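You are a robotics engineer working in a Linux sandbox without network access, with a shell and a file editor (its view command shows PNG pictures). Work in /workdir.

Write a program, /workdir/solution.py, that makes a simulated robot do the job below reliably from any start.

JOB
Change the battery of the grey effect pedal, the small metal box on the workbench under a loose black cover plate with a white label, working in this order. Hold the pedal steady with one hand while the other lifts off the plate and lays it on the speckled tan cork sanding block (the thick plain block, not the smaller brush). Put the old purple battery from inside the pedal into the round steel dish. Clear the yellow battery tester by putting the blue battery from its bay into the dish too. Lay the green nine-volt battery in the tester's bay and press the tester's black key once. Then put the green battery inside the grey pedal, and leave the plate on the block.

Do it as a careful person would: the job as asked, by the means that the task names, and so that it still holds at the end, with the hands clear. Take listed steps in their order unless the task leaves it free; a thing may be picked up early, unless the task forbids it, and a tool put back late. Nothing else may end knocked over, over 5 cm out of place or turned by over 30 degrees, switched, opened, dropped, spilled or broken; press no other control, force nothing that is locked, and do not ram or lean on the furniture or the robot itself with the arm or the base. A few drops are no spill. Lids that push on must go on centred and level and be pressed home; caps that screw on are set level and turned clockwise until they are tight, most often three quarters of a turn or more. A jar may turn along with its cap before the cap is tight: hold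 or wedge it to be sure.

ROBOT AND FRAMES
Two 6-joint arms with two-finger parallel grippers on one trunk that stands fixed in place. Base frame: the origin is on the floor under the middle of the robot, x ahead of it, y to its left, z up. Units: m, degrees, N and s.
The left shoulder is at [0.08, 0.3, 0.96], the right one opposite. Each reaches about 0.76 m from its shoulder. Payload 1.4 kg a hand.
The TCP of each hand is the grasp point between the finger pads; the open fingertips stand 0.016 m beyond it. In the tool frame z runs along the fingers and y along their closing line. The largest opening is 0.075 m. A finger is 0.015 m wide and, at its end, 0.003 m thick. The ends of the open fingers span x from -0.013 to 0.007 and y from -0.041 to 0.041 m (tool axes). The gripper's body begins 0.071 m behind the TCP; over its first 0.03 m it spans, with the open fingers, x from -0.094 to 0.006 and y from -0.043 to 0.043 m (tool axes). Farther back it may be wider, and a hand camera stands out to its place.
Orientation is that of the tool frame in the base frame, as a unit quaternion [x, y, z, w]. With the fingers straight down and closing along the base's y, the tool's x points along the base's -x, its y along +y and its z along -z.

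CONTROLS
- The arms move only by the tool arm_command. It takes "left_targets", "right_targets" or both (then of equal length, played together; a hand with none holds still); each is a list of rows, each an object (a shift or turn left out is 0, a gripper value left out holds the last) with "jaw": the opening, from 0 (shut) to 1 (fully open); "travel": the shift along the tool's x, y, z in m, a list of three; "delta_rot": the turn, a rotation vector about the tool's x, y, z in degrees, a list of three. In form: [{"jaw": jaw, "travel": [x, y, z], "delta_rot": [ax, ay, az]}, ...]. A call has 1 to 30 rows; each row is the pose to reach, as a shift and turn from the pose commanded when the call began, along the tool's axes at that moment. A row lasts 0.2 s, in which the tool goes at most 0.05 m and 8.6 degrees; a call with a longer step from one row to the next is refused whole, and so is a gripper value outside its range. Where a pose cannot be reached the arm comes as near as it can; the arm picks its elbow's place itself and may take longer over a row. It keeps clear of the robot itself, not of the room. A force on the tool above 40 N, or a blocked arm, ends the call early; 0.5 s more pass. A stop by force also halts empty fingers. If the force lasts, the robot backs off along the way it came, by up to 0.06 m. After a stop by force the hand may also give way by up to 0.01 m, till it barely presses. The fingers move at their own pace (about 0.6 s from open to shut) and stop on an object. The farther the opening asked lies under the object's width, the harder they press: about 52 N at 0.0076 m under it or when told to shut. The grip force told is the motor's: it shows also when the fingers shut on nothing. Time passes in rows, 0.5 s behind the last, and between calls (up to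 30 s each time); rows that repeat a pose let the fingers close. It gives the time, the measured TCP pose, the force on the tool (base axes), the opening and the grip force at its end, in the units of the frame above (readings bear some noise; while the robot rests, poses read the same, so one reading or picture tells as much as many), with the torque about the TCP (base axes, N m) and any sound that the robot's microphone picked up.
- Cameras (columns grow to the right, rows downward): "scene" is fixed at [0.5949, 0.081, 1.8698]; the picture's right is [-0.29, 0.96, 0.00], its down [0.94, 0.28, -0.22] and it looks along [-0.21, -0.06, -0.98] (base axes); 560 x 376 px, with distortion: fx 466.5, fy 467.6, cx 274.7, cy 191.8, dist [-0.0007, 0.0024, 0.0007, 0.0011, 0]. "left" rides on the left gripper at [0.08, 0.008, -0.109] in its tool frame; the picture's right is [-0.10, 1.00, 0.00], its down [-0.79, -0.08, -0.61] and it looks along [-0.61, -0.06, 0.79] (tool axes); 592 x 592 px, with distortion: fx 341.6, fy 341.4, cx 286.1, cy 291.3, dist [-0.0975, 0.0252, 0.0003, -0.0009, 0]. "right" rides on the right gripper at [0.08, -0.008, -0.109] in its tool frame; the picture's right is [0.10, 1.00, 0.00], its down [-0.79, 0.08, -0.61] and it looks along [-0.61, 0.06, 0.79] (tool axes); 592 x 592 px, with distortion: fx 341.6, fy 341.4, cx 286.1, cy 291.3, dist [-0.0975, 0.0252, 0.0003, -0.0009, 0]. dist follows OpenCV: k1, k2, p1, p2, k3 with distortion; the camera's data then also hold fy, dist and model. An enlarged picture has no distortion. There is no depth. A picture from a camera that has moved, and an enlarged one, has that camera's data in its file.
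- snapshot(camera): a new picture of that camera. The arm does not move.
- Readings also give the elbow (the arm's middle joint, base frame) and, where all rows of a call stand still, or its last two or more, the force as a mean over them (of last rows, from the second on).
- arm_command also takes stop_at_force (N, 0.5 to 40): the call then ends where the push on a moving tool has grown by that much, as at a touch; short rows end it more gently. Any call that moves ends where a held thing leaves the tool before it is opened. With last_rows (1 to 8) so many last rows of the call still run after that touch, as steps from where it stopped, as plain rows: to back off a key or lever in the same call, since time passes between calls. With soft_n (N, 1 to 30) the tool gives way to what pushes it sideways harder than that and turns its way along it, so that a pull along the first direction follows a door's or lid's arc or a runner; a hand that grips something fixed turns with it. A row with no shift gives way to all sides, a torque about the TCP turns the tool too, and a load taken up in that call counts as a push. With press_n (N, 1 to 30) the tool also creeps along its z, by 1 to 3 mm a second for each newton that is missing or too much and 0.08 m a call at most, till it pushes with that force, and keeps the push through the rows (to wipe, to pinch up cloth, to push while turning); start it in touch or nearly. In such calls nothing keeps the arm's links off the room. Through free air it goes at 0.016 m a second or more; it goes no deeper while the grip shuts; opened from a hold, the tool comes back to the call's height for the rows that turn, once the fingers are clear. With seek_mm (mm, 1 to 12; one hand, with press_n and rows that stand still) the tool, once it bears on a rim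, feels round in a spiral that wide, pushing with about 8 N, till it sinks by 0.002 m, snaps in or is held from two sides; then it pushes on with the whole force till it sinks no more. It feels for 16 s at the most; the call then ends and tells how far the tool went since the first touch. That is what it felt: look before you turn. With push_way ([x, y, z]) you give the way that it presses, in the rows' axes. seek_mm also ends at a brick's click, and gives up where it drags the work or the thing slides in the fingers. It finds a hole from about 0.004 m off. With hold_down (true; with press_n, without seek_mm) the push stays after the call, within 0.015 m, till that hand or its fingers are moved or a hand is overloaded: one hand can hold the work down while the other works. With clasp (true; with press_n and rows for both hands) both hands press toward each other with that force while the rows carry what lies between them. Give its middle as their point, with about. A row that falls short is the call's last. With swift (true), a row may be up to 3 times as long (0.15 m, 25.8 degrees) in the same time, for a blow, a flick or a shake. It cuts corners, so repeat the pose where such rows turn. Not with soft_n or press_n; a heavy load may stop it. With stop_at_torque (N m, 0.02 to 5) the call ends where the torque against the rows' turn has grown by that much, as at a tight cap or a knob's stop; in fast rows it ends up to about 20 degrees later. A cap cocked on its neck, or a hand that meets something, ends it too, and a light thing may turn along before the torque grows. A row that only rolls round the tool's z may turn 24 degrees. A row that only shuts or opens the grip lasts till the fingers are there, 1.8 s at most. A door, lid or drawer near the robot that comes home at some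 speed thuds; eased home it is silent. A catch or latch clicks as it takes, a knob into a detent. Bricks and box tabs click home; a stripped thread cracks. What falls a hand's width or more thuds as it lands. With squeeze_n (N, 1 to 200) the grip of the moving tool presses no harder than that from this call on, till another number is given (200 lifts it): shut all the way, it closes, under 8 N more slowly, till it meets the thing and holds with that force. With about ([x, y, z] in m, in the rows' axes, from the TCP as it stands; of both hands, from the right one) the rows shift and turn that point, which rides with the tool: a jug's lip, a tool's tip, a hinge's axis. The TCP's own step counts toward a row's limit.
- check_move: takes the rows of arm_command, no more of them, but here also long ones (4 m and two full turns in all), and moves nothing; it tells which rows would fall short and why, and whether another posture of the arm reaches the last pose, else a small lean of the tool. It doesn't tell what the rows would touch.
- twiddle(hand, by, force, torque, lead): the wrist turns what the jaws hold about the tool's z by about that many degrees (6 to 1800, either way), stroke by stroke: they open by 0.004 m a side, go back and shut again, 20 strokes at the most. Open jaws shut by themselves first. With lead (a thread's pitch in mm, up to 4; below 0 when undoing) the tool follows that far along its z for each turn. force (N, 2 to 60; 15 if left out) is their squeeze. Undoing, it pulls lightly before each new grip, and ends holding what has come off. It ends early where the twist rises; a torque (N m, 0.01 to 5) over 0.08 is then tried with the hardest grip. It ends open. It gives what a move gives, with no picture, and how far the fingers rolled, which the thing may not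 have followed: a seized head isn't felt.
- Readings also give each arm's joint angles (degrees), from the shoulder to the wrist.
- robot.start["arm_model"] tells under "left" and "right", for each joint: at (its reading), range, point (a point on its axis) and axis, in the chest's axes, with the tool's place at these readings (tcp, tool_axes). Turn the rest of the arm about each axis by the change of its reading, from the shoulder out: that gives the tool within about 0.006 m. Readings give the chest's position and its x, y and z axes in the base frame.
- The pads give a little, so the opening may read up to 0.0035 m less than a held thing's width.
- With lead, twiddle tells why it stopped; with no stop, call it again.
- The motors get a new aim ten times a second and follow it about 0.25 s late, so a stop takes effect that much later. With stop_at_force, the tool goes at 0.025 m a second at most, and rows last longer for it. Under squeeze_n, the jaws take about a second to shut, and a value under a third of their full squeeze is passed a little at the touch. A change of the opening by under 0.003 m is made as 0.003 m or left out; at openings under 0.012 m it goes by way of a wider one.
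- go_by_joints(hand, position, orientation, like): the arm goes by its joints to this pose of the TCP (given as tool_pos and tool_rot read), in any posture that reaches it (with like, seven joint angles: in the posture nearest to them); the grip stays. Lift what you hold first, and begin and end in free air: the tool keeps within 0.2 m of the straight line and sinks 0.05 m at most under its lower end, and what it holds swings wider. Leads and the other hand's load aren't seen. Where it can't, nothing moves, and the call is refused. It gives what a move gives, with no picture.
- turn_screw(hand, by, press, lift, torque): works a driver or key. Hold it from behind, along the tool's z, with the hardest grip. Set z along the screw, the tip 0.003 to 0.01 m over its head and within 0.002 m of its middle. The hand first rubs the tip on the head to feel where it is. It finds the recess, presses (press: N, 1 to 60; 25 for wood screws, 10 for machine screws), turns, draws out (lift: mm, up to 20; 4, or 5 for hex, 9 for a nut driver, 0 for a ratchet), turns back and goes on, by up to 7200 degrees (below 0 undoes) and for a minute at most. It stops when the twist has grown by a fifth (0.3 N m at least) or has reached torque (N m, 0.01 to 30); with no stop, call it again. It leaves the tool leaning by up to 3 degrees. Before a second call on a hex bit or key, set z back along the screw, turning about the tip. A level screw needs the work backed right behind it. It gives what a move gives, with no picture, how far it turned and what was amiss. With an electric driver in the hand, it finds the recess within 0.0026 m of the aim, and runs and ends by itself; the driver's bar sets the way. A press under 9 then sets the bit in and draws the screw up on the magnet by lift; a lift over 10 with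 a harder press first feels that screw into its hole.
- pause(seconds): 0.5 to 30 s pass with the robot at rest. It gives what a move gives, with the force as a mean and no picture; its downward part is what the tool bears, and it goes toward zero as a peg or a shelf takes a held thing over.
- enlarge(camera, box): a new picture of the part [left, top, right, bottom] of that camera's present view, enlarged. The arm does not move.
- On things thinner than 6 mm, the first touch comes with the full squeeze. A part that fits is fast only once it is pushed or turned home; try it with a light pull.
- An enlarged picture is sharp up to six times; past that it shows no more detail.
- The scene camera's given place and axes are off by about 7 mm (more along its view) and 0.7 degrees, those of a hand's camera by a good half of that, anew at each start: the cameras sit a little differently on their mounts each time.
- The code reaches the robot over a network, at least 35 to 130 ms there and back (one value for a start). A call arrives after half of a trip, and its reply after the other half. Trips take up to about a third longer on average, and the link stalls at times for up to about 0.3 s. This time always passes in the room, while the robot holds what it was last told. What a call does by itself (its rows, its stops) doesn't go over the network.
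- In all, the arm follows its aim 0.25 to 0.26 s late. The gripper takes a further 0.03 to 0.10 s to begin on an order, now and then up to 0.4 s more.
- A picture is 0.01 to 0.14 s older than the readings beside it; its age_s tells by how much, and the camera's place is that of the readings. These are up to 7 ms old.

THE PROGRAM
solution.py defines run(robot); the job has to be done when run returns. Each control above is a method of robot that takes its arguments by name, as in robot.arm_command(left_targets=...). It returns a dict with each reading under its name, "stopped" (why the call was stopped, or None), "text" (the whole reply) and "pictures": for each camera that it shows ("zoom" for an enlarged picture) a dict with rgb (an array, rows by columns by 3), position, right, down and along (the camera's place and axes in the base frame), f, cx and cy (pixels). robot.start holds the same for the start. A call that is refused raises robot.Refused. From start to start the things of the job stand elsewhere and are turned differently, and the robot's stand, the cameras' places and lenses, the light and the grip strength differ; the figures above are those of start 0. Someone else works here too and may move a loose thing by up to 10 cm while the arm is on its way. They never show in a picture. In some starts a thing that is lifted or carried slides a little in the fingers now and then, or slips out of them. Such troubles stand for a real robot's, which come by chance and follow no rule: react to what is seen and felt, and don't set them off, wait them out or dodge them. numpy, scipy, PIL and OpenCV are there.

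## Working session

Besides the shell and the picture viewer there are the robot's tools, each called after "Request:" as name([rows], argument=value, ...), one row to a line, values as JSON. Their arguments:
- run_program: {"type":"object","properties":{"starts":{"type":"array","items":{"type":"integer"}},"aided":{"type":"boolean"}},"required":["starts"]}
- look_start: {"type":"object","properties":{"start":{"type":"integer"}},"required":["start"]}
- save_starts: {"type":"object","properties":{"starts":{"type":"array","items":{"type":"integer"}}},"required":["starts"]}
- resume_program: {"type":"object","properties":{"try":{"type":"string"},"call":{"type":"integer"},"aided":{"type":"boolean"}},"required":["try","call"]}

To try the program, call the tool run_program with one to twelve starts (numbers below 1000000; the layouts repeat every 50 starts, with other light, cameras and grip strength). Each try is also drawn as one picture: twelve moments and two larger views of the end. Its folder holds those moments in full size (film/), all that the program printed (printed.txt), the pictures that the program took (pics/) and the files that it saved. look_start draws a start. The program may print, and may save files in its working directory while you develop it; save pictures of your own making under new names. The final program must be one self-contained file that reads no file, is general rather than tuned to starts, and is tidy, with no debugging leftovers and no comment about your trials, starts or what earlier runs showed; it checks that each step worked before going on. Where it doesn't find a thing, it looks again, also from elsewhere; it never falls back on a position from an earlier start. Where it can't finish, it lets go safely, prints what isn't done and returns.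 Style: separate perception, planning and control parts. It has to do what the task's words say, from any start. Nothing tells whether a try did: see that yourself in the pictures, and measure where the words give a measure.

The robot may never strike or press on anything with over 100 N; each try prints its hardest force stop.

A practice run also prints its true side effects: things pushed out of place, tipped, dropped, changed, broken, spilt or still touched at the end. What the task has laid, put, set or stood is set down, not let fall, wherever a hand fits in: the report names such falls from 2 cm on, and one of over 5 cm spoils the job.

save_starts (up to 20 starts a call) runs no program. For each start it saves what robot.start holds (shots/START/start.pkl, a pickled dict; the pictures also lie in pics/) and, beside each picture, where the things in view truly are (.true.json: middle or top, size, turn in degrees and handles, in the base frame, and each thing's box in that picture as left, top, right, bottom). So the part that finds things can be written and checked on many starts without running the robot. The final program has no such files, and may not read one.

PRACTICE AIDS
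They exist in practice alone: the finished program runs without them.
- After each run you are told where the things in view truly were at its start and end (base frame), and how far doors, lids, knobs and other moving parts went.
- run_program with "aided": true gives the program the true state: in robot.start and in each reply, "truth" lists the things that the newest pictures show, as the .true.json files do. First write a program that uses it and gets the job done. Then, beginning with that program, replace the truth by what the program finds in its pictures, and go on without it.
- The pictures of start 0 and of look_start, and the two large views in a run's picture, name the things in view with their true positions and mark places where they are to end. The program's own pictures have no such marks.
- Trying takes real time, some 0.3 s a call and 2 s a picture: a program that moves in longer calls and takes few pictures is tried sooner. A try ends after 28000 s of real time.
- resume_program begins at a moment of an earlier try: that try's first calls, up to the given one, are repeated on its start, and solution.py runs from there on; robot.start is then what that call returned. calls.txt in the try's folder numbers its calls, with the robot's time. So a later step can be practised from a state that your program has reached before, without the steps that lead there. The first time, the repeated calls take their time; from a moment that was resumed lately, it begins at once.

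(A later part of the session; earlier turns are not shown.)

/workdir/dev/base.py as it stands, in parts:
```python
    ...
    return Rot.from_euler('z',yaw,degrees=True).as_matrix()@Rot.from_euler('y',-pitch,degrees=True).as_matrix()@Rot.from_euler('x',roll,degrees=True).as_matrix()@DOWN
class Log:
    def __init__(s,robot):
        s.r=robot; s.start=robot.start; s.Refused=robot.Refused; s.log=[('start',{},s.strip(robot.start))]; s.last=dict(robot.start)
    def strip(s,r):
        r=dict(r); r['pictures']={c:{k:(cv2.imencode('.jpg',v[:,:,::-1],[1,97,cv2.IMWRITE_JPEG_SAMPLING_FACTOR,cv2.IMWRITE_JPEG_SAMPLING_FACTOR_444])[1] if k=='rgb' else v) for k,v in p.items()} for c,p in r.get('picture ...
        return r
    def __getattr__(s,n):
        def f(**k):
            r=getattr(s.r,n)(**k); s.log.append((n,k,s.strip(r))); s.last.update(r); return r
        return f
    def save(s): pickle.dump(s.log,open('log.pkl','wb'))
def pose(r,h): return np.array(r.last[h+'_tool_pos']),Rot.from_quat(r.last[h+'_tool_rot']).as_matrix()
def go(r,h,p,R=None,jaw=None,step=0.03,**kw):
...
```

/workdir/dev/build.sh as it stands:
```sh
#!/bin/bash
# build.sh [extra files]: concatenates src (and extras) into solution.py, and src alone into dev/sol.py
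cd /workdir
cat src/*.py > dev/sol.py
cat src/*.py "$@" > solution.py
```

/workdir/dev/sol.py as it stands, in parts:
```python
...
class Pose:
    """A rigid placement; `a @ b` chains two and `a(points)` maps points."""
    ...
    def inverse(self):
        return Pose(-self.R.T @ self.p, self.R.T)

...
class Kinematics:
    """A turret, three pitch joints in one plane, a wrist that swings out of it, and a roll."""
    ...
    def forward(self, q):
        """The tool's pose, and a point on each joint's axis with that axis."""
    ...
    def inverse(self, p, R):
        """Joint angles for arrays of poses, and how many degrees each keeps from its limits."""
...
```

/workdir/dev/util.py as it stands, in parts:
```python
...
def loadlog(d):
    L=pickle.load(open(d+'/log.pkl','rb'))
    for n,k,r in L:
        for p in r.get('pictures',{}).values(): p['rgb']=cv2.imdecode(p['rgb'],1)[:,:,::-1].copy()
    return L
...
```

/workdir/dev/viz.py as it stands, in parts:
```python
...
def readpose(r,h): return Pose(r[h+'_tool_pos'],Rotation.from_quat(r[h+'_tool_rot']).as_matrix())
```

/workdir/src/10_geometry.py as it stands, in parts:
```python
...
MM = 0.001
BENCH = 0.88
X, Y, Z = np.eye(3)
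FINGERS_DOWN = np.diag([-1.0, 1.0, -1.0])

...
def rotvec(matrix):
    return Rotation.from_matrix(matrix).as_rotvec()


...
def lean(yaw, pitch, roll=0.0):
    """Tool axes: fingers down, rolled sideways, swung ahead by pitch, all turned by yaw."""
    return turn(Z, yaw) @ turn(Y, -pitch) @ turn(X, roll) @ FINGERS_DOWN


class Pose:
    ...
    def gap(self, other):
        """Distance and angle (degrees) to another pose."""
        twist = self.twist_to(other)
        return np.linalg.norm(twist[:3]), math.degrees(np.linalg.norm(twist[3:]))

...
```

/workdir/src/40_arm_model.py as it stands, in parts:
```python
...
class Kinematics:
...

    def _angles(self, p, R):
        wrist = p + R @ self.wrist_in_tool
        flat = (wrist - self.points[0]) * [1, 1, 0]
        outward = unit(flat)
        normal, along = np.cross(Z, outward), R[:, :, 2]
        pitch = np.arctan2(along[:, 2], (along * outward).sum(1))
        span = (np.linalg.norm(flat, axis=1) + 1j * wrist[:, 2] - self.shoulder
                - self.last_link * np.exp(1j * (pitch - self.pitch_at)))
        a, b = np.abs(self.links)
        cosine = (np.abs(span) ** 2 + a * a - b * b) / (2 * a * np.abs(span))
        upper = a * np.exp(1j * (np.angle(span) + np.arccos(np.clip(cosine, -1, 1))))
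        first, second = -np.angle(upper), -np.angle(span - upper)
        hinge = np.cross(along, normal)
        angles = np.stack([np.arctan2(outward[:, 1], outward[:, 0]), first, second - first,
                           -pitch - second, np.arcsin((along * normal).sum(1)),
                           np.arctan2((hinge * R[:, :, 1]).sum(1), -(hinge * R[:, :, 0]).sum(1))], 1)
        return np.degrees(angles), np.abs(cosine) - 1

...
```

```bash
cd /workdir; cat runs/007_start0/printed.txt | head -36
```

```text
right [ 0.3  -0.3   1.01] err mm [-1.1  1.1 -4.5] deg [0.2 0.8 0.2] F [-1.1, 1.1, -3.3] w 0.075 None [] []
right [ 0.42 -0.15  1.03] err mm [-2.7 -3.9  5.5] deg [-0.  -0.2 -0.6] F [-4.1, -2.9, -3.0] w 0.075 None [] []
 wait 0.5 moved [0.  0.1 0.1] F [-3.8, -2.7, -3.0]
 wait 1 moved [0. 0. 0.] F [-3.3, -1.4, -2.5]
 wait 3 moved [0.2 0.2 0.2] F [-3.6, -1.9, -2.7]
right [ 0.55 -0.12  0.99] err mm [0.3 0.  2.2] deg [-0.2 -0.2  0.5] F [-11.2, -5.0, -4.9] w 0.075 None [] []
 wait 0.5 moved [-0.1  0.5  0.3] F [-6.5, -2.3, -1.5]
 wait 1 moved [ 0.1  0.1 -0.1] F [-9.8, -6.2, -4.0]
 cmd [0, 0, 0] 1 0 moved [0.1 0.1 0.1] [ 0.1 -0.1  0. ] F [-6.4, -2.8, -2.3] t 14.7
 cmd [0, 0, 0] 1 0 moved [0.  0.  0.1] [-0.1 -0.  -0.1] F [-5.1, -3.0, -2.2] t 15.4
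 cmd [0, 0, -2] 1 0 moved [1.5 0.7 0.6] [ 0.2 -0.4  0.1] F [-3.4, -2.2, -0.1] t 16.2
 cmd [0, 0, -2] 1 0 moved [ 1.6  0.6 -0.1] [ 0.1 -0.4  0. ] F [0.3, 0.5, 1.2] t 16.9
 cmd [0, 0, -2] 1 0 moved [-0.6 -0.1 -3. ] [-0.1  0.3 -0. ] F [1.0, 0.1, 1.5] t 17.7
 cmd [0, 0, -2] 1 0 moved [ 0.4  0.8 -2. ] [ 0.1 -0.1  0. ] F [4.1, 0.6, 3.3] t 18.4
 cmd [0, 0, -2] 1 0 moved [ 0.  -0.9 -3.7] [-0.   0.3  0. ] F [2.4, 0.7, 2.8] t 19.2
 cmd [0, 0, 2] 1 0 moved [-0.1  0.2  0. ] [0. 0. 0.] F [-0.9, -1.4, -0.2] t 19.9
 cmd [0, 0, 2] 1 0 moved [0.1 0.1 1.2] [0. 0. 0.] F [-6.6, -4.1, -2.4] t 20.7
 cmd [0, 0, 2] 1 0 moved [0.2 0.  3. ] [-0.1 -0.3 -0. ] F [-7.4, -2.7, -2.7] t 21.5
 cmd [0, 0, 2] 1 0 moved [0.4 0.5 2.1] [0.1 0.  0.1] F [-10.0, -5.3, -4.0] t 22.2
 cmd [0, 0, 2] 1 0 moved [-0.5 -0.1  1.4] [-0.1 -0.  -0.1] F [-5.4, -3.9, -3.3] t 23.0
 cmd [0, 0, 2] 1 0 moved [-0.3 -0.1  2.4] [-0.   0.1 -0. ] F [-6.7, -2.6, -3.0] t 23.7
 cmd [0, 0, 2] 1 0 moved [0.4 0.2 2.7] [ 0.1 -0.3  0.1] F [-7.3, -3.9, -2.6] t 24.5
 cmd [0, 1, 0] 1 0 moved [-0.2  0.7  0.1] [0. 0. 0.] F [-4.9, -3.3, -2.4] t 25.2
 cmd [0, 1, 0] 1 0 moved [0.8 0.4 0.3] [0. 0. 0.] F [-6.3, -4.0, -3.6] t 26.0
 cmd [0, 1, 0] 1 0 moved [-0.4  0.2  0. ] [0. 0. 0.] F [-6.4, -3.3, -3.5] t 26.8
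 cmd [0, 1, 0] 1 0 moved [0.1 1.7 0.4] [0. 0. 0.] F [-6.3, -4.4, -2.0] t 27.5
 cmd [0, 1, 0] 1 0 moved [-0.3  0.3  0. ] [ 0.   0.1 -0.1] F [-6.7, -3.0, -2.3] t 28.3
 cmd [0, 1, 0] 1 0 moved [0.2 1.9 0. ] [-0.  -0.1  0.1] F [-5.8, -2.7, -2.2] t 29.0
 cmd [0, -1, 0] 1 0 moved [ 0.  -0.2  0.1] [0. 0. 0.] F [-3.2, -1.9, -1.1] t 30.0
 cmd [0, -1, 0] 1 0 moved [ 0.2 -0.7  0.3] [ 0.   0.  -0.1] F [-1.4, -1.3, -0.9] t 30.7
 cmd [0, -1, 0] 1 0 moved [ 0.1 -0.3 -0.1] [0. 0. 0.] F [-1.1, -1.1, 0.2] t 31.5
 cmd [0, -1, 0] 1 0 moved [-0.3 -0.8 -0.8] [-0.   0.1  0. ] F [1.9, 1.5, 2.1] t 32.2
 cmd [0, -1, 0] 1 0 moved [-0.4 -0.8 -1.7] [-0.2  0.3 -0.2] F [2.9, 1.5, 3.3] t 33.0
 cmd [0, -1, 0] 1 0 moved [ 0.1 -0.3 -0.1] [0. 0. 0.] F [2.2, 0.9, 1.2] t 33.8
 cmd [0, -1, 0] 1 0 moved [ 0.2 -1.2  0.2] [0. 0. 0.] F [5.5, 3.4, 3.4] t 34.5
 cmd [2, 0, 0] 1 0 moved [ 0.2  0.  -0.3] [-0.1 -0.  -0. ] F [-7.8, -2.2, -3.6] t 35.3
```

```bash
cd /workdir; cat > dev/t5.py <<'E'
from viz import *
np.set_printoptions(suppress=True,linewidth=200)
L=loadlog(sys.argv[1]); h=sys.argv[2]
s=L[0][2]; chest=Pose(s['chest position'],np.array(s['chest axes']).T); K=Kinematics(s['arm_model'][h],chest)
ik=lambda T:K.inverse(T.p[None],T.R[None])[0][0]
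cmd=readpose(s,h); qc0=ik(cmd); q0=qc0
for n,k,r in L[1:]:
    if n=='arm_command' and h+'_targets' in k:
        row=k[h+'_targets'][-1]
        cmd=cmd@Pose(row.get('travel',[0,0,0]),Rotation.from_rotvec(row.get('delta_rot',[0,0,0]),degrees=True).as_matrix())
        T=readpose(r,h); qc=ik(cmd); q=ik(T); qr=np.array(r[h+'_joint angles'])[K.joints]
        _,pts,ax=K.forward(q); tau=np.cross(ax,T.p-pts)@r[h+'_contact_force']+ax@r[h+'_wrist_torque']
        print('dcmd',(qc-qc0).round(2),'lag',(qc-q).round(2),'tau',(-tau).round(1), np.abs(q-qr).max().round(2))
        qc0=qc;q0=q
E
python3 dev/t5.py runs/007_start0 right | sed 's/  */ /g'
```

```text
dcmd [ -0.27 -5.01 -23.57 28.7 0.34 0.19] lag [-0.12 -0.39 -0.77 0.35 0.23 0.11] tau [-0.3 -0.6 -0.9 -0.1 0.2 -0. ] 0.08
dcmd [ 22.81 10.28 -16.62 -19.29 1.75 2.54] lag [ 0.28 0.61 -0.65 -0.44 0.36 -0.22] tau [ 0.5 -0.8 -1.9 -1.4 -0.2 0. ] 0.11
dcmd [ 0.09 24.57 -22.38 -9.87 11.29 16.05] lag [ 0.21 1.01 -1.23 -0. 0.38 0.27] tau [ 0.4 -2.1 -3.9 -3.2 -0.1 0.2] 0.05
dcmd [0. 0. 0. 0. 0. 0.] lag [ 0.16 1.08 -1.31 0.16 0.45 0.34] tau [ 0.2 -1. -2.1 -1.8 -0. 0.2] 0.18
dcmd [0. 0. 0. 0. 0. 0.] lag [ 0.12 1.01 -1.17 0.03 0.29 0.22] tau [ 0.5 -0.9 -1.8 -1.5 -0.1 0.1] 0.14
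dcmd [-0. -0.11 0.64 -0.53 -0. -0. ] lag [ 0.14 0.91 -0.56 -0.05 0.4 0.26] tau [ 0.4 0. -0.8 -0.9 -0.2 0.1] 0.07
dcmd [-0. -0.11 0.64 -0.53 -0. -0. ] lag [ 0.14 0.77 -0.06 -0.03 0.38 0.31] tau [-0.2 0.5 0.5 0.2 0.1 0. ] 0.11
dcmd [-0. -0.1 0.63 -0.53 -0. -0. ] lag [ 0.12 0.64 0.03 -0.28 0.35 0.26] tau [ 0.1 0.6 0.6 0.3 -0. 0.1] 0.16
dcmd [-0. -0.09 0.61 -0.52 -0. -0. ] lag [ 0.07 0.66 -0.06 -0.04 0.38 0.22] tau [ 0.4 1.5 1.8 1.1 -0.1 0. ] 0.05
dcmd [-0. -0.09 0.6 -0.52 -0. -0. ] lag [ 0.2 0.55 -0.17 -0.04 0.53 0.28] tau [ 0.1 1.3 1.4 0.8 -0.1 -0. ] 0.15
dcmd [ 0. 0.09 -0.6 0.51 0. 0. ] lag [ 0.18 0.64 -0.78 0.47 0.52 0.26] tau [ 0.5 -0.1 -0.3 -0.3 -0.1 0.1] 0.09
dcmd [ 0. 0.09 -0.61 0.52 0. 0. ] lag [ 0.17 0.64 -0.96 0.66 0.51 0.26] tau [ 0.8 -0.9 -2.2 -1.9 -0.2 0.2] 0.16
dcmd [ 0. 0.1 -0.62 0.52 0. 0. ] lag [ 0.11 0.79 -1.08 0.82 0.3 0.29] tau [-0.1 -1.1 -2.3 -2. 0.1 0.1] 0.14
dcmd [ 0. 0.11 -0.64 0.53 0. 0. ] lag [ 0.11 0.69 -0.88 0.78 0.43 0.37] tau [ 0.7 -1.6 -3.3 -2.8 -0.2 0.2] 0.1
dcmd [ 0. 0.12 -0.65 0.54 0. 0. ] lag [ 0.06 0.82 -1.23 0.94 0.27 0.24] tau [ 0.9 -1.4 -2.3 -1.7 -0.2 0.2] 0.16
dcmd [ 0. 0.12 -0.67 0.54 0. 0. ] lag [ 0.08 0.73 -0.94 0.6 0.32 0.23] tau [ 0. -1.2 -2.3 -1.8 0. 0.1] 0.37
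dcmd [ 0. 0.13 -0.68 0.55 0. 0. ] lag [ 0.08 0.94 -1.23 0.98 0.38 0.37] tau [ 0.6 -1. -2.3 -2.1 -0.2 0.2] 0.15
dcmd [ 0.11 0.14 -0.23 0.11 0.06 0.1 ] lag [ 0.1 1.03 -1.37 1.02 0.39 0.39] tau [ 0.7 -1. -1.8 -1.5 -0.2 0.2] 0.12
dcmd [ 0.11 0.14 -0.23 0.12 0.06 0.1 ] lag [ 0.21 0.87 -1.03 0.87 0.45 0.48] tau [ 0.8 -1.5 -2.5 -2. -0.2 0.2] 0.12
dcmd [ 0.11 0.14 -0.24 0.12 0.06 0.1 ] lag [ 0.28 1.1 -1.41 1.04 0.49 0.54] tau [ 0.4 -1.5 -2.4 -1.9 -0.1 0.2] 0.13
dcmd [ 0.11 0.14 -0.24 0.12 0.06 0.1 ] lag [ 0.2 0.95 -1.08 0.84 0.45 0.48] tau [ 0.9 -0.7 -1.9 -1.8 -0.3 0.3] 0.06
dcmd [ 0.11 0.14 -0.24 0.12 0.06 0.1 ] lag [ 0.28 1. -1.11 0.72 0.49 0.41] tau [ 0.2 -0.9 -2. -1.9 -0. 0.2] 0.2
dcmd [ 0.11 0.14 -0.24 0.12 0.06 0.1 ] lag [ 0.17 0.97 -1.1 0.84 0.43 0.46] tau [ 0.2 -0.8 -1.8 -1.6 -0. 0.1] 0.11
dcmd [-0.11 -0.14 0.24 -0.12 -0.06 -0.1 ] lag [ 0.09 0.85 -0.87 0.72 0.38 0.38] tau [ 0.3 -0.4 -1. -0.9 -0.1 0.1] 0.12
dcmd [-0.11 -0.14 0.24 -0.12 -0.06 -0.1 ] lag [ 0.06 0.71 -0.58 0.54 0.33 0.24] tau [ 0.4 -0.4 -0.6 -0.5 -0.1 0.1] 0.06
dcmd [-0.11 -0.14 0.24 -0.12 -0.06 -0.1 ] lag [-0.01 0.59 -0.4 0.47 0.29 0.18] tau [ 0.3 0.2 -0.2 -0.3 -0.1 0. ] 0.12
dcmd [-0.11 -0.14 0.23 -0.12 -0.06 -0.1 ] lag [-0.03 0.56 -0.49 0.48 0.32 0.14] tau [-0.4 1. 1.1 0.7 0.1 -0.1] 0.25
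dcmd [-0.11 -0.14 0.23 -0.12 -0.06 -0.1 ] lag [-0.12 0.31 -0.35 0.24 0.11 -0.05] tau [-0.2 1.5 1.7 1. -0. -0.1] 0.08
dcmd [-0.11 -0.14 0.23 -0.11 -0.06 -0.1 ] lag [-0.19 0.19 -0.17 0.17 0.07 -0.11] tau [ 0. 0.5 0.8 0.6 0. -0.1] 0.09
dcmd [-0.11 -0.14 0.23 -0.11 -0.06 -0.1 ] lag [-0.16 0.15 -0.05 0.1 0.09 -0.09] tau [-0.6 1.4 2.2 1.7 0.1 -0.2] 0.19
dcmd [-0.09 0.6 -0.98 0.37 -0.05 -0.08] lag [-0.29 0.64 -0.94 0.43 -0.08 -0.16] tau [-0.3 -1.5 -2.6 -2.1 0.1 0. ] 0.19
dcmd [-0.09 0.61 -1.01 0.38 -0.05 -0.08] lag [-0.21 0.82 -1.06 0.65 -0.05 -0.18] tau [ 0. -1.8 -3.4 -2.9 0. 0.2] 0.1
dcmd [-0.09 0.62 -1.04 0.4 -0.05 -0.08] lag [-0.19 1.05 -1.39 0.91 0.03 -0.17] tau [-0.3 -0.9 -2. -1.8 0.1 0. ] 0.12
dcmd [-0.09 0.63 -1.07 0.41 -0.05 -0.08] lag [-0.22 1.21 -1.55 1. -0.02 -0.17] tau [-0.1 -1. -2.2 -1.9 0. 0. ] 0.12
dcmd [ 0.09 -0.63 1.06 -0.41 0.05 0.08] lag [-0.13 0.77 -0.78 0.83 -0.01 -0.06] tau [-0.7 1.9 2.8 2.1 0.1 -0.2] 0.28
dcmd [ 0.09 -0.62 1.03 -0.39 0.05 0.08] lag [-0.07 -0.15 0.3 0.01 0.01 -0.09] tau [ 0.2 0.7 1.2 1. -0.1 -0.1] 0.36
dcmd [ 0.09 -0.61 1.01 -0.39 0.05 0.08] lag [-0.02 -0.37 -0.33 0.23 0.09 0.09] tau [-0.9 1.4 3.1 2.8 0.3 -0.3] 0.12
dcmd [ 0.09 -0.6 0.99 -0.38 0.05 0.08] lag [ 0.06 -0.69 -0.23 0.1 0.13 0.12] tau [-0.6 1.2 2.1 1.7 0.2 -0.1] 0.08
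dcmd [ 0. -0.84 5.98 -5.14 0. 0. ] lag [ 0.02 -0.58 -0.1 -0.04 0.07 0.11] tau [-1. 0.8 1.8 1.4 0.3 -0.2] 0.12
dcmd [ 0. 0.86 -6.01 5.15 0. 0. ] lag [ 0.11 0.13 -1.12 0.82 0.15 0.12] tau [-0.5 0.3 1. 1. 0.2 -0.1] 0.08
dcmd [-0. -0.91 6.1 -5.18 -0. -0. ] lag [ 0.02 -0.56 -0.2 0.04 0.07 0.11] tau [-0.1 0.8 2.3 2.1 0. -0.2] 0.06
dcmd [-0. -0.29 5.02 -4.73 -0. -0. ] lag [-0.05 -0.52 0.1 -0.21 0. 0.07] tau [-0.6 0.5 1.5 1.3 0.2 -0.1] 0.07
dcmd [-0. 0.3 -5.04 4.74 -0. -0. ] lag [ 0.03 -0.41 -1.04 0.73 0.08 0.12] tau [-0.3 -1.6 -1.5 -0.7 0.1 -0. ] 0.12
dcmd [ 0. 0.85 -6. 5.14 0. 0. ] lag [-0.04 0.29 -1.19 0.93 -0.02 0.05] tau [-0. -1.1 -1.4 -0.9 -0. 0. ] 0.08
dcmd [ 0. -0.93 6.13 -5.19 0. 0. ] lag [ 0. -0.34 -0.03 -0.1 0.1 0.11] tau [ 0.3 0.9 1.6 1.3 -0.1 -0. ] 0.16
dcmd [ 0. 0.87 -6.03 5.16 0. 0. ] lag [ 0.04 0.31 -1.28 1.05 0.13 0.09] tau [ 0.1 -0.9 -1.3 -0.9 -0. 0. ] 0.17
```

```bash
cd /workdir; cat > src/60_drive.py <<'E'
# ======================================================================================
# Control: driving the joints
# ======================================================================================

class Drive:
    """Moves one arm's joints to where they are wanted, allowing for their friction.

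    A joint rests short of its command by `play`, on the side it came from, plus a `bias`.
    """

    PLAY = np.array([0.15, 0.55, 0.42, 0.36, 0.2, 0.2])

    def __init__(self, robot, side):
        self.robot, self.side = robot, side
        chest = Pose(robot.start["chest position"], np.array(robot.start["chest axes"]).T)
        self.model = Kinematics(robot.start["arm_model"][side], chest)
        self.lag, self.bias = np.zeros(6), np.zeros(6)
        self.read(robot.start)

    def read(self, reply):
        def get(name):
            return reply[f"{self.side}_{name}"]
        q = np.array(get("joint angles"))[self.model.joints]
        tool, slopes = self.model.slopes(q)
        self.q = q + np.linalg.pinv(slopes[:3]) @ (get("tool_pos") - tool.p)
        self.opening, self.grip = get("gripper_width"), get("gripper_force")
        self.force = np.array(get("contact_force"))

    def _rows(self, path, speed):
        """Joint commands, one for each row, that lead along the path."""
        lag, start, commands = self.lag.copy(), self.q, []
        for goal in path:
            shift, angle = self.model.forward(start)[0].gap(self.model.forward(goal)[0])
            count = max(1, math.ceil(shift / (0.2 * speed)), math.ceil(angle / 6),
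                        math.ceil(np.abs(goal - start).max() / 8))
            moving = np.abs(goal - start) > 0.04
            lag = np.where(moving, self.bias + np.sign(goal - start) * self.PLAY, lag)
            commands += [start + (goal - start) * (k + 1) / count + lag for k in range(count)]
            start = goal
        return commands, moving

    def send(self, commands, opening=None, **options):
        """Play joint commands; gives the reason if the robot stopped early."""
        for first in range(0, len(commands), 30):
            origin, rows = self.model.forward(self.q + self.lag)[0].inverse(), []
            for command in commands[first:first + 30]:
                step = origin @ self.model.forward(command)[0]
                rows.append({"travel": step.p.tolist(), "delta_rot": np.degrees(rotvec(step.R)).tolist()})
            if opening is not None:
                rows[0]["jaw"] = float(np.clip(opening / OPENING, 0, 1))
            reply = self.robot.arm_command(**{f"{self.side}_targets": rows}, **options)
            self.read(reply)
            self.reply = reply
            stopped = reply["stopped"] or next((k for k in reply if "out of reach" in k), None)
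            self.lag = self.bias.copy() if stopped else command - self.q
            if stopped:
                return stopped
        return None

    def follow(self, path, speed=0.15, opening=None, free=True, **options):
        """Go through joint waypoints; in free air, learn from what is left over."""
        commands, moving = self._rows(path, speed)
        stopped = self.send(commands, opening, **options)
        if free and not stopped:
            self.bias += 0.6 * moving * np.clip(path[-1] - self.q, -1, 1)
        return stopped


E
python3 - <<'E'
s=open('src/40_arm_model.py').read()
s=s.replace('''    def _angles(self, p, R):''','''    def slopes(self, q):
        """The tool's pose, and its twist for a degree of each joint."""
        tool, points, axes = self.forward(q)
        return tool, np.radians(np.vstack([np.cross(axes, tool.p - points).T, axes.T]))

    def _angles(self, p, R):''')
open('src/40_arm_model.py','w').write(s)
s=open('src/10_geometry.py').read()
s=s.replace('BENCH = 0.88\n','BENCH = 0.88\nOPENING = 0.075\n')
open('src/10_geometry.py','w').write(s)
s=open('dev/base.py').read()
i=s.index('class Log'); j=s.index('def pose(')
open('dev/log.py','w').write('import pickle\n'+s[i:j])
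E
cat > dev/e5.py <<'E'
def run(robot):
    r=Log(robot); rng=np.random.default_rng(1); np.set_printoptions(suppress=True)
    P=np.array([t['centre'] for t in robot.start['truth'] if t['name']=='grey effect pedal'][0]); P[2]=0
    try:
        for h in('left','right'):
            D=Drive(r,h); K=D.model; s=1 if h=='left' else -1
            def ik(T): return K.inverse(T.p[None],T.R[None])
            def to(p,yaw,pitch,roll=0,n=2,sp=0.15):
                while ik(Pose(p,lean(yaw,pitch,roll)))[1][0]<4 and pitch<65: pitch+=2
                T=Pose(p,lean(yaw,pitch,roll)); o=[]
                for i in range(n):
                    st=D.follow([ik(T)[0][0]],speed=sp if i==0 else 0.03); o.append(((K.forward(D.q)[0].p-T.p)*1e3).round(1))
                    if st: o.append(st)
                print(h,np.round(p,3),pitch,*o); return pitch
            to([0.28,0.3*s,1.02],0,0,n=1); to([0.35,0.25*s,1.08],0,20,n=1)
            if h=='left': V=[(-.1,.05,1.03,-10,20),(-.03,0,1.02,0,30),(-.07,0.006,.98,0,25),(-.05,0,1.0,-40,25),(-.04,0,1.0,30,30),(.02,0,1.0,-80,30),(.02,.0,1.0,-45,35),(-.08,0.02,1.0,-100,10),(-.05,0,.99,0,45)]
            else: V=[(-.05,-.15,1.02,10,20),(.04,-.17,1.0,0,30),(.03,-.16,.97,0,22),(.03,-.15,.98,80,25),(.03,-.16,.98,-70,10),(.04,-.03,1.0,50,40),(0,0,1.01,20,35),(.02,0,1.02,85,40),(-.07,-.02,1.0,0,10)]
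            for k,(x,y,z,yaw,pitch) in enumerate(V):
                pitch=to(P+[x,y,z],yaw,pitch); r.snapshot(camera=h)
                if k in(0,2,8): r.enlarge(camera=h,box=[156,150,426,420])
                if k in(2,5):
                    for d in([0,0,-.015],[.003,0,-.015],[.003,.003,-.015],[0,0,-.013],[0,0,-.02],[-.01,0,0]):
                        to(P+[x,y,z]+d,yaw,pitch,n=3,sp=0.04)
                    r.snapshot(camera=h)
            to([0.33,0.3*s,1.08],0,20,n=1)
    finally: r.save()
E
dev/build.sh dev/log.py dev/e5.py
```

```text
(no output)
```

Request:
run_program(starts=[0,5,13], aided=true)

```text
start 0: the program crashed; ended at 95 s after 107 calls; force stops 0; side effects: none; picture: runs/008_start0/film.png
truly, at the start (base frame, m): grey effect pedal middle [0.52, 0.03, 0.904], turned 0.0 degrees; pedal base plate middle [0.495, 0.036, 0.929], turned 0.0 degrees; sanding block middle [0.441, 0.136, 0.895], turned -158.0 degrees; old nine-volt battery middle [0.548, 0.029, 0.904], turned -90.0 degrees; steel parts dish middle [0.6, 0.2, 0.901], turned -90.0 degrees; blue nine-volt battery middle [0.552, -0.125, 0.902], turned -90.0 degrees; green nine-volt battery middle [0.449, -0.07, 0.888], turned 104.0 degrees; tester bay top [0.552, -0.123, 0.894], turned -90.0 degrees; battery test key middle [0.552, -0.185, 0.909], slid to -0.0 (shut 0.0, open 0.002); battery tester middle [0.57, -0.15, 0.893], turned -90.0 degrees; grey pedal jack middle [0.496, -0.009, 0.902], turned to 0.0 degrees (shut 0.0, open 8.0); top bench drawer middle [0.585, -0.57, 0.76], slid to 0.0 (shut 0.0, open 0.36); pot holding block middle [0.725, 0.355, 0.895], turned -90.0 degrees; volume pot middle [0.725, 0.37, 0.903], turned -90.0 degrees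; desoldering wick middle [0.741, 0.214, 0.884], turned -20.0 degrees; red plectrum middle [0.714, 0.145, 0.881], turned -60.0 degrees
truly, at the end (base frame, m): grey effect pedal middle [0.52, 0.03, 0.904], turned 0.0 degrees; pedal base plate middle [0.495, 0.036, 0.929], turned 0.0 degrees; sanding block middle [0.441, 0.136, 0.895], turned -158.0 degrees; old nine-volt battery middle [0.548, 0.029, 0.904], turned -90.0 degrees; steel parts dish middle [0.6, 0.2, 0.901], turned -90.0 degrees; blue nine-volt battery middle [0.552, -0.125, 0.902], turned -90.0 degrees; green nine-volt battery middle [0.449, -0.07, 0.888], turned 104.0 degrees; tester bay top [0.552, -0.123, 0.894], turned -90.0 degrees; battery test key middle [0.552, -0.185, 0.909], slid to -0.0 (shut 0.0, open 0.002); battery tester middle [0.57, -0.15, 0.893], turned -90.0 degrees; grey pedal jack middle [0.496, -0.009, 0.902], turned to 0.0 degrees (shut 0.0, open 8.0); blue plectrum middle [0.71, 0.109, 0.881], turned 10.0 degrees; red plectrum middle [0.714, 0.145, 0.881], turned -60.0 degrees; wire offcut middle [0.782, 0.09, 0.882], turned -50.0 degrees; spare guitar neck middle [0.728, -0.409, 0.89], turned -90.0 degrees; desoldering wick middle [0.741, 0.214, 0.884], turned -20.0 degrees
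truly, parts that move: battery test key slides from 0 (shut) to 2 (open) mm: -0 at the start, -0 to -0 on the way, -0 at the end; grey pedal jack turns from 0 (shut) to 8 (open) degrees: 0 at the start, 0 to 0 on the way, 0 at the end; top bench drawer slides from 0 (shut) to 360 (open) mm: 0 at the start, 0 to 0 on the way, 0 at the end
 0.985] 46 [-1.2  0.5  0.8] [-1.1 -1.1  1.5] [-0.8  0.4 -7.6]
left [0.543 0.033 0.985] 46 [-0.3  0.9 -0.1] [ 0.1  0.5 -3. ] [-1.3  0.1 -0.8]
left [0.54  0.03  0.987] 46 [0.4 0.8 1.2] [ 0.2  1.  -0.1] [ 0.1  0.9 -0.2]
left [0.54 0.03 0.98] 46 [-0.2 -0.5 -1.3] [ 1.1  0.4 -0.7] [-3.2  0.7 -2.2]
left [0.53 0.03 1.  ] 46 [ 1.  -0.3 -0.9] [ 0.8 -0.6 -0.4] [-1.1 -0.1 -0.2]
left [0.54 0.03 1.  ] 35 [ 1.7 -0.9  3.4] [-1.6 -0.6 -2.3]
left [0.44 0.05 1.  ] 30 [0.3 1.1 0.3] [-0.2  0.1  0.1]
left [0.47 0.03 0.99] 45 [ 0.2 -0.7  0.7] [-0.3 -0.2  0.9]
left [0.33 0.3  1.08] 20 [-0.3 -0.2  2.4]
right [ 0.28 -0.3   1.02] 2 [-0.7 -1.1  0. ]
right [ 0.35 -0.25  1.08] 20 [ 0.6  0.6 -1.1]
right [ 0.47 -0.12  1.02] 20 [-1.1 -1.   1.2] [-0.2  0.1  1.2]
right [ 0.56 -0.14  1.  ] 30 [-0.1  2.1  0.3] [ 1.4  1.9 -1.6]
right [ 0.55 -0.13  0.97] 24 [ 0.7 -1.5  4.1] [-0.5 -1.  -0.4]
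right [ 0.55  -0.13   0.955] 24 [ 0.3  0.2 -3.7] [ 0.4 -0.3 -3.4] [-0.3  0.1  1.9]
right [ 0.553 -0.13   0.955] 24 [-1.1  0.3  2.6] [ 0.7 -0.6  1.4] [-2.8  0.1 -3.9]
right [ 0.553 -0.127  0.955] 24 [ 1.1 -0.2  1.3] [ 0.9 -0.1 -0.4] [-0.5  0.6  1.4]
right [ 0.55  -0.13   0.957] 24 [ 1.9  0.1 -3.6] [-1.5 -0.8 -1.3] [-0.2  0.9 -0.9]
right [ 0.55 -0.13  0.95] 24 [0.1 0.9 0.5] [ 0.1 -0.1  0.8] [ 0.1 -0.   0.6]
right [ 0.54 -0.13  0.97] 24 [-0.3 -0.8 -0.5] [3.2 1.3 7.4] [-2.5 -2.4  1.8]
right [ 0.55 -0.12  0.98] 39 [ 0.4  0.8 -1.4] [-1.5 -0.4 -0.2]
Traceback (most recent call last):
  File "solution.py", line 739, in run
    pitch=to(P+[x,y,z],yaw,pitch); r.snapshot(camera=h)
  File "solution.py", line 732, in to
    st=D.follow([ik(T)[0][0]],speed=sp if i==0 else 0.03); o.append(((K.forward(D.q)[0].p-T.p)*1e3).round(1))
  File "solution.py", line 703, in follow
    stopped = self.send(commands, opening, **options)
  File "solution.py", line 691, in send
    reply = self.robot.arm_command(**{f"{self.side}_targets": rows}, **options)
  File "solution.py", line 718, in f
    r=getattr(s.r,n)(**k); s.log.append((n,k,s.strip(r))); s.last.update(r); return r
Refused: row 1 steps farther than a row can; nothing moved

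start 5: the program ran to its end; ended at 146 s after 142 calls; force stops 0; side effects: none; picture: runs/008_start5/film.png
truly, at the start (base frame, m): grey effect pedal middle [0.47, -0.07, 0.904], turned 0.0 degrees; pedal base plate middle [0.445, -0.064, 0.929], turned 0.0 degrees; sanding block middle [0.399, 0.032, 0.895], turned 161.0 degrees; old nine-volt battery middle [0.498, -0.071, 0.904], turned -90.0 degrees; steel parts dish middle [0.55, 0.1, 0.901], turned -90.0 degrees; blue nine-volt battery middle [0.502, -0.225, 0.902], turned -90.0 degrees; green nine-volt battery middle [0.403, -0.219, 0.888], turned 6.0 degrees; tester bay top [0.502, -0.223, 0.894], turned -90.0 degrees; battery test key middle [0.502, -0.285, 0.909], slid to -0.0 (shut 0.0, open 0.002); battery tester middle [0.52, -0.25, 0.893], turned -90.0 degrees; grey pedal jack middle [0.446, -0.109, 0.902], turned to 0.0 degrees (shut 0.0, open 8.0); volume pot middle [0.675, 0.27, 0.903], turned -90.0 degrees; pot holding block middle [0.675, 0.255, 0.895], turned -90.0 degrees; red hookup wire middle [0.675, 0.238, 0.908], turned -90.0 degrees; scorched soldering board middle [0.715, 0.265, 0.883], turned -90.0 degrees; desoldering wick middle [0.691, 0.114, 0.884], turned -20.0 degrees
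truly, at the end (base frame, m): grey effect pedal middle [0.47, -0.07, 0.904], turned 0.0 degrees; pedal base plate middle [0.444, -0.065, 0.929], turned 0.0 degrees; sanding block middle [0.399, 0.032, 0.895], turned 161.0 degrees; old nine-volt battery middle [0.498, -0.071, 0.904], turned -90.0 degrees; steel parts dish middle [0.55, 0.1, 0.901], turned -90.0 degrees; blue nine-volt battery middle [0.502, -0.225, 0.902], turned -90.0 degrees; green nine-volt battery middle [0.403, -0.219, 0.888], turned 6.0 degrees; tester bay top [0.502, -0.223, 0.894], turned -90.0 degrees; battery test key middle [0.502, -0.285, 0.909], slid to -0.0 (shut 0.0, open 0.002); battery tester middle [0.52, -0.25, 0.893], turned -90.0 degrees; grey pedal jack middle [0.446, -0.109, 0.902], turned to 0.0 degrees (shut 0.0, open 8.0); volume pot middle [0.675, 0.27, 0.903], turned -90.0 degrees; pot holding block middle [0.675, 0.255, 0.895], turned -90.0 degrees; red hookup wire middle [0.675, 0.238, 0.908], turned -90.0 degrees; scorched soldering board middle [0.715, 0.265, 0.883], turned -90.0 degrees; desoldering wick middle [0.691, 0.114, 0.884], turned -20.0 degrees
truly, parts that move: battery test key slides from 0 (shut) to 2 (open) mm: -0 at the start, -0 to -0 on the way, -0 at the end; grey pedal jack turns from 0 (shut) to 8 (open) degrees: 0 at the start, 0 to 0 on the way, 0 at the end
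 [-1.   0.2  7.9]
left [ 0.49  -0.07   0.985] 44 [-1.2 -0.1 -0.8] [-0.6  1.5  1.6] [ 0.9 -1.6  6.2]
left [ 0.493 -0.07   0.985] 44 [-0.6  0.5  0.2] [0.7 0.1 1.1] [-0.1 -0.8 -3.4]
left [ 0.493 -0.067  0.985] 44 [ 0.4 -0.4 -2.7] [-0.2  0.2 -2.7] [ 1.8 -1.   5.3]
left [ 0.49  -0.07   0.987] 44 [-1.4  2.1 -1.8] [ 2.9  0.2 -1.6] [-0.9  0.3  1.3]
left [ 0.49 -0.07  0.98] 44 [-0.1 -0.6 -0.8] [-0.2  0.7  1.9] [-0.5 -1.3  1.1]
left [ 0.48 -0.07  1.  ] 44 [ 0.5 -0.1 -1. ] [ 0.2 -0.3 -1.8] [-1.   0.6  0.7]
left [ 0.49 -0.07  1.  ] 37 [-2.   0.6  2.8] [ 0.7 -0.3 -1.4]
left [ 0.39 -0.05  1.  ] 26 [-2.3  0.7 -2.5] [1.2 0.2 1.6]
left [ 0.42 -0.07  0.99] 45 [ 0.7 -2.  -2.8] [ 1.  -2.3 -0.1]
left [0.33 0.3  1.08] 20 [-3.8 -0.1  0.7]
right [ 0.28 -0.3   1.02] 2 [0.3 0.3 0.5]
right [ 0.35 -0.25  1.08] 20 [ 0.5 -0.8 -1.1]
right [ 0.42 -0.22  1.02] 20 [ 1.8 -0.5  4.4] [-3.5 -0.7 -4.6]
right [ 0.51 -0.24  1.  ] 30 [1.1 0.5 0.9] [ 0.2  0.2 -0.9]
right [ 0.5  -0.23  0.97] 22 [-0.9 -0.2 -0.1] [1.9 0.4 1.3]
right [ 0.5   -0.23   0.955] 22 [-1.3  0.1 -1.3] [ 0.4 -1.   0.1] [0.1 1.1 0.1]
right [ 0.503 -0.23   0.955] 22 [-0.8  0.7  1.7] [-0.5 -0.9  1.5] [0.9 1.2 0.7]
right [ 0.503 -0.227  0.955] 22 [ 1.1 -1.   0.1] [-1.7 -0.2 -1.6] [ 0.1  0.3 -1. ]
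right [ 0.5   -0.23   0.957] 22 [-0.7  0.4 -1.2] [ 0.7  0.7 -1.2] [-0.1 -0.6  0. ]
right [ 0.5  -0.23  0.95] 22 [1.4 1.5 4.5] [-0.  -0.6 -1. ] [-0.8 -0.3 -1.1]
right [ 0.49 -0.23  0.97] 22 [ 0.9  0.1 -0.1] [-1.   0.1 -0. ] [-0.6  0.4 -0.1]
right [ 0.5  -0.22  0.98] 25 [0.5 0.4 1.3] [-1.3  0.2 -1.3]
right [ 0.5  -0.23  0.98] 66 [-49.1  -4.8 -26. ] right hand out of reach, approached as far as the arm can [-40.8  -5.2 -25. ] right hand out of reach, approached as far as the arm can
right [ 0.51 -0.1   1.  ] 40 [-0.6  0.8 -7.1] [ 1.3  0.9 -1.7]
right [ 0.51  -0.1    0.985] 40 [-1.4 -0.4 -0.8] [-0.7 -0.4 -1.4] [-0.8 -0.1  0.8]
right [ 0.513 -0.1    0.985] 40 [ 1.  -0.5  0.4] [-2.   0.1 -2.8] [-0.4 -1.2 -1.7]
right [ 0.513 -0.097  0.985] 40 [ 1.9 -0.3  4.7] [1.3 1.2 1.8] [-2.5 -0.8 -4.4]
right [ 0.51  -0.1    0.987] 40 [ 0.4  2.1 -0.7] [-0.8  0.1 -0.9] [1.1 0.8 0.6]
right [ 0.51 -0.1   0.98] 40 [-0.  -0.2  0.6] [ 0.5  0.1 -0.3] [-0.7  0.2  0.9]
right [ 0.5 -0.1  1. ] 40 [ 1.6 -0.2  0.1] [-1.8 -0.4 -1.7] [-0.3 -0.1  0.7]
right [ 0.47 -0.07  1.01] 35 [1.1 2.3 1.4] [ 1.5  0.6 -1.4]
right [ 0.49 -0.07  1.02] 40 [-2.2 -0.3  1.5] [-0.   0.7 -1.6]
right [ 0.4  -0.09  1.  ] 10 [ 0.3 -0.4 -1. ] [ 0.1  0.5 -0.9]
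right [ 0.33 -0.3   1.08] 20 [2.7 2.6 6.4]

start 13: the program ran to its end; ended at 135 s after 142 calls; force stops 0; side effects: none; picture: runs/008_start13/film.png
truly, at the start (base frame, m): grey effect pedal middle [0.42, 0.03, 0.904], turned 0.0 degrees; pedal base plate middle [0.395, 0.036, 0.929], turned 0.0 degrees; sanding block middle [0.324, 0.187, 0.895], turned -92.0 degrees; old nine-volt battery middle [0.448, 0.029, 0.904], turned -90.0 degrees; steel parts dish middle [0.5, 0.2, 0.901], turned -90.0 degrees; blue nine-volt battery middle [0.452, -0.125, 0.902], turned -90.0 degrees; green nine-volt battery middle [0.322, -0.113, 0.888], turned 103.0 degrees; tester bay top [0.452, -0.123, 0.894], turned -90.0 degrees; battery test key middle [0.452, -0.185, 0.909], slid to -0.0 (shut 0.0, open 0.002); red hookup wire middle [0.625, 0.338, 0.908], turned -90.0 degrees; volume pot middle [0.625, 0.37, 0.903], turned -90.0 degrees; pot holding block middle [0.625, 0.355, 0.895], turned -90.0 degrees; desoldering wick middle [0.641, 0.214, 0.884], turned -20.0 degrees; red plectrum middle [0.614, 0.145, 0.881], turned -60.0 degrees; top bench drawer middle [0.485, -0.57, 0.76], slid to 0.0 (shut 0.0, open 0.36); blue plectrum middle [0.61, 0.109, 0.881], turned 10.0 degrees
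truly, at the end (base frame, m): grey effect pedal middle [0.42, 0.03, 0.904], turned 0.0 degrees; pedal base plate middle [0.395, 0.036, 0.929], turned 0.0 degrees; sanding block middle [0.324, 0.187, 0.895], turned -92.0 degrees; old nine-volt battery middle [0.448, 0.029, 0.904], turned -90.0 degrees; steel parts dish middle [0.5, 0.2, 0.901], turned -90.0 degrees; blue nine-volt battery middle [0.452, -0.125, 0.902], turned -90.0 degrees; green nine-volt battery middle [0.322, -0.113, 0.888], turned 103.0 degrees; tester bay top [0.452, -0.123, 0.894], turned -90.0 degrees; battery test key middle [0.452, -0.185, 0.909], slid to -0.0 (shut 0.0, open 0.002); battery tester middle [0.47, -0.15, 0.893], turned -90.0 degrees; grey pedal jack middle [0.396, -0.009, 0.902], turned to 0.0 degrees (shut 0.0, open 8.0); red hookup wire middle [0.625, 0.338, 0.908], turned -90.0 degrees; volume pot middle [0.625, 0.37, 0.903], turned -90.0 degrees; pot holding block middle [0.625, 0.355, 0.895], turned -90.0 degrees; desoldering wick middle [0.641, 0.214, 0.884], turned -20.0 degrees; red plectrum middle [0.614, 0.145, 0.881], turned -60.0 degrees
truly, parts that move: battery test key slides from 0 (shut) to 2 (open) mm: -0 at the start, -0 to -0 on the way, -0 at the end; top bench drawer slides from 0 (shut) to 360 (open) mm: 0 at the start, 0 to 0 on the way, 0 at the end; grey pedal jack turns from 0 (shut) to 8 (open) degrees: 0 at the start, 0 to 0 on the way, 0 at the end
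2  0.6] [-0.8 -0.3 -0.7]
left [0.44 0.03 1.  ] 30 [0.3 0.3 0.7] [-1.   0.8  0.7]
left [0.44  0.03  0.985] 30 [ 0.2 -0.1 -2.8] [-0.1  1.1  0.6] [ 0.2 -1.1 -0.7]
left [0.443 0.03  0.985] 30 [-0.5  0.5  4.2] [-1.1 -0.3  1.6] [ 1.   0.1 -0.2]
left [0.443 0.033 0.985] 30 [-1.8 -0.3 -1.2] [ 0.2 -0.3 -1.8] [0.4 0.5 0.7]
left [0.44  0.03  0.987] 30 [ 1.7  0.7 -0.4] [-0.6 -0.1  0.6] [ 3.  -0.4  2.5]
left [0.44 0.03 0.98] 30 [-0.  -0.6 -1.2] [0.3 0.5 0.6] [-1.3 -0.3  0.2]
left [0.43 0.03 1.  ] 30 [-0.5 -0.8 -0.6] [ 0.8  1.3 -0.1] [-0.2 -1.2  0.6]
left [0.44 0.03 1.  ] 35 [ 1.1 -0.9  1.1] [-0.1 -0.5 -0.5]
left [0.34 0.05 1.  ] 10 [-0.3  1.7  2.1] [ 1.  -0.1 -0.4]
left [0.37 0.03 0.99] 45 [-0.1 -1.5  0.5] [1.  0.1 0.4]
left [0.33 0.3  1.08] 20 [-1.2 -0.4  0.7]
right [ 0.28 -0.3   1.02] 2 [-1.3 -0.7  0.7]
right [ 0.35 -0.25  1.08] 20 [ 0.3  0.5 -1.2]
right [ 0.37 -0.12  1.02] 20 [-0.   0.1 -1.8] [-0.3 -0.8 -1.2]
right [ 0.46 -0.14  1.  ] 30 [1.6 3.5 2.2] [0.5 1.9 0.1]
right [ 0.45 -0.13  0.97] 22 [-0.4 -0.3  0.8] [ 0.2  0.8 -0.6]
right [ 0.45  -0.13   0.955] 22 [-0.9 -1.5 -1. ] [0.3 2.2 1.9] [-0.4 -1.5 -1.4]
right [ 0.453 -0.13   0.955] 22 [-2.9 -0.4  0. ] [1.2 0.7 0.6] [-0.4 -0.5  0.4]
right [ 0.453 -0.127  0.955] 22 [ 1.5 -0.8  1. ] [-1.1 -1.1 -1.5] [0.2 0.3 1.6]
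right [ 0.45  -0.13   0.957] 22 [-0.1 -0.1 -3.5] [-1.2  0.1 -1. ] [1.4 0.9 2.1]
right [ 0.45 -0.13  0.95] 22 [ 0.6 -0.3  1. ] [-1.  -0.5  0.3] [0.2 1.2 0.9]
right [ 0.44 -0.13  0.97] 22 [ 0.5 -1.5 -1.6] [1.2 0.1 0.5] [-1.7 -0.2 -0.3]
right [ 0.45 -0.12  0.98] 25 [-0.6 -0.   1.1] [3.2 1.3 1.5]
right [ 0.45 -0.13  0.98] 66 [-45.5  -2.3 -10.1] right hand out of reach, approached as far as the arm can [-47.5  -1.5 -11.7] right hand out of reach, approached as far as the arm can
right [0.46 0.   1.  ] 40 [-1.7 -0.3 -9.5] [-1.  -1.7 -4.2]
right [0.46  0.    0.985] 40 [ 0.2  2.2 -1.4] [-1.3 -1.7 -2.4] [ 1.   0.8 -1.6]
right [0.463 0.    0.985] 40 [ 0.4 -1.1  2.4] [0.4 1.7 2.3] [-0.5 -0.9 -0.5]
right [0.463 0.003 0.985] 40 [-0.2 -0.6  1.3] [ 0.8 -0.3  2. ] [-1.9 -0.6 -2.3]
right [0.46  0.    0.987] 40 [ 2.2  0.6 -3.2] [-1.7  0.3 -0.4] [0.8 0.4 0.7]
right [0.46 0.   0.98] 40 [0.1 0.3 0.9] [ 0.4 -0.1  0.8] [-0.7  1.4  0.8]
right [0.45 0.   1.  ] 40 [ 1.5 -0.2  0. ] [ 0.7 -0.2 -0.5] [-0.1 -0.1 -0.5]
right [0.42 0.03 1.01] 35 [-1.5 -0.9  0.8] [0.8 0.9 1.5]
right [0.44 0.03 1.02] 40 [-0.9 -0.3  0.6] [-0.8 -0.4  0.3]
right [0.35 0.01 1.  ] 14 [-0.5 -0.9 -2.1] [ 1.2  1.1 -2.5]
right [ 0.33 -0.3   1.08] 20 [-3.6  3.6  5.6]
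```

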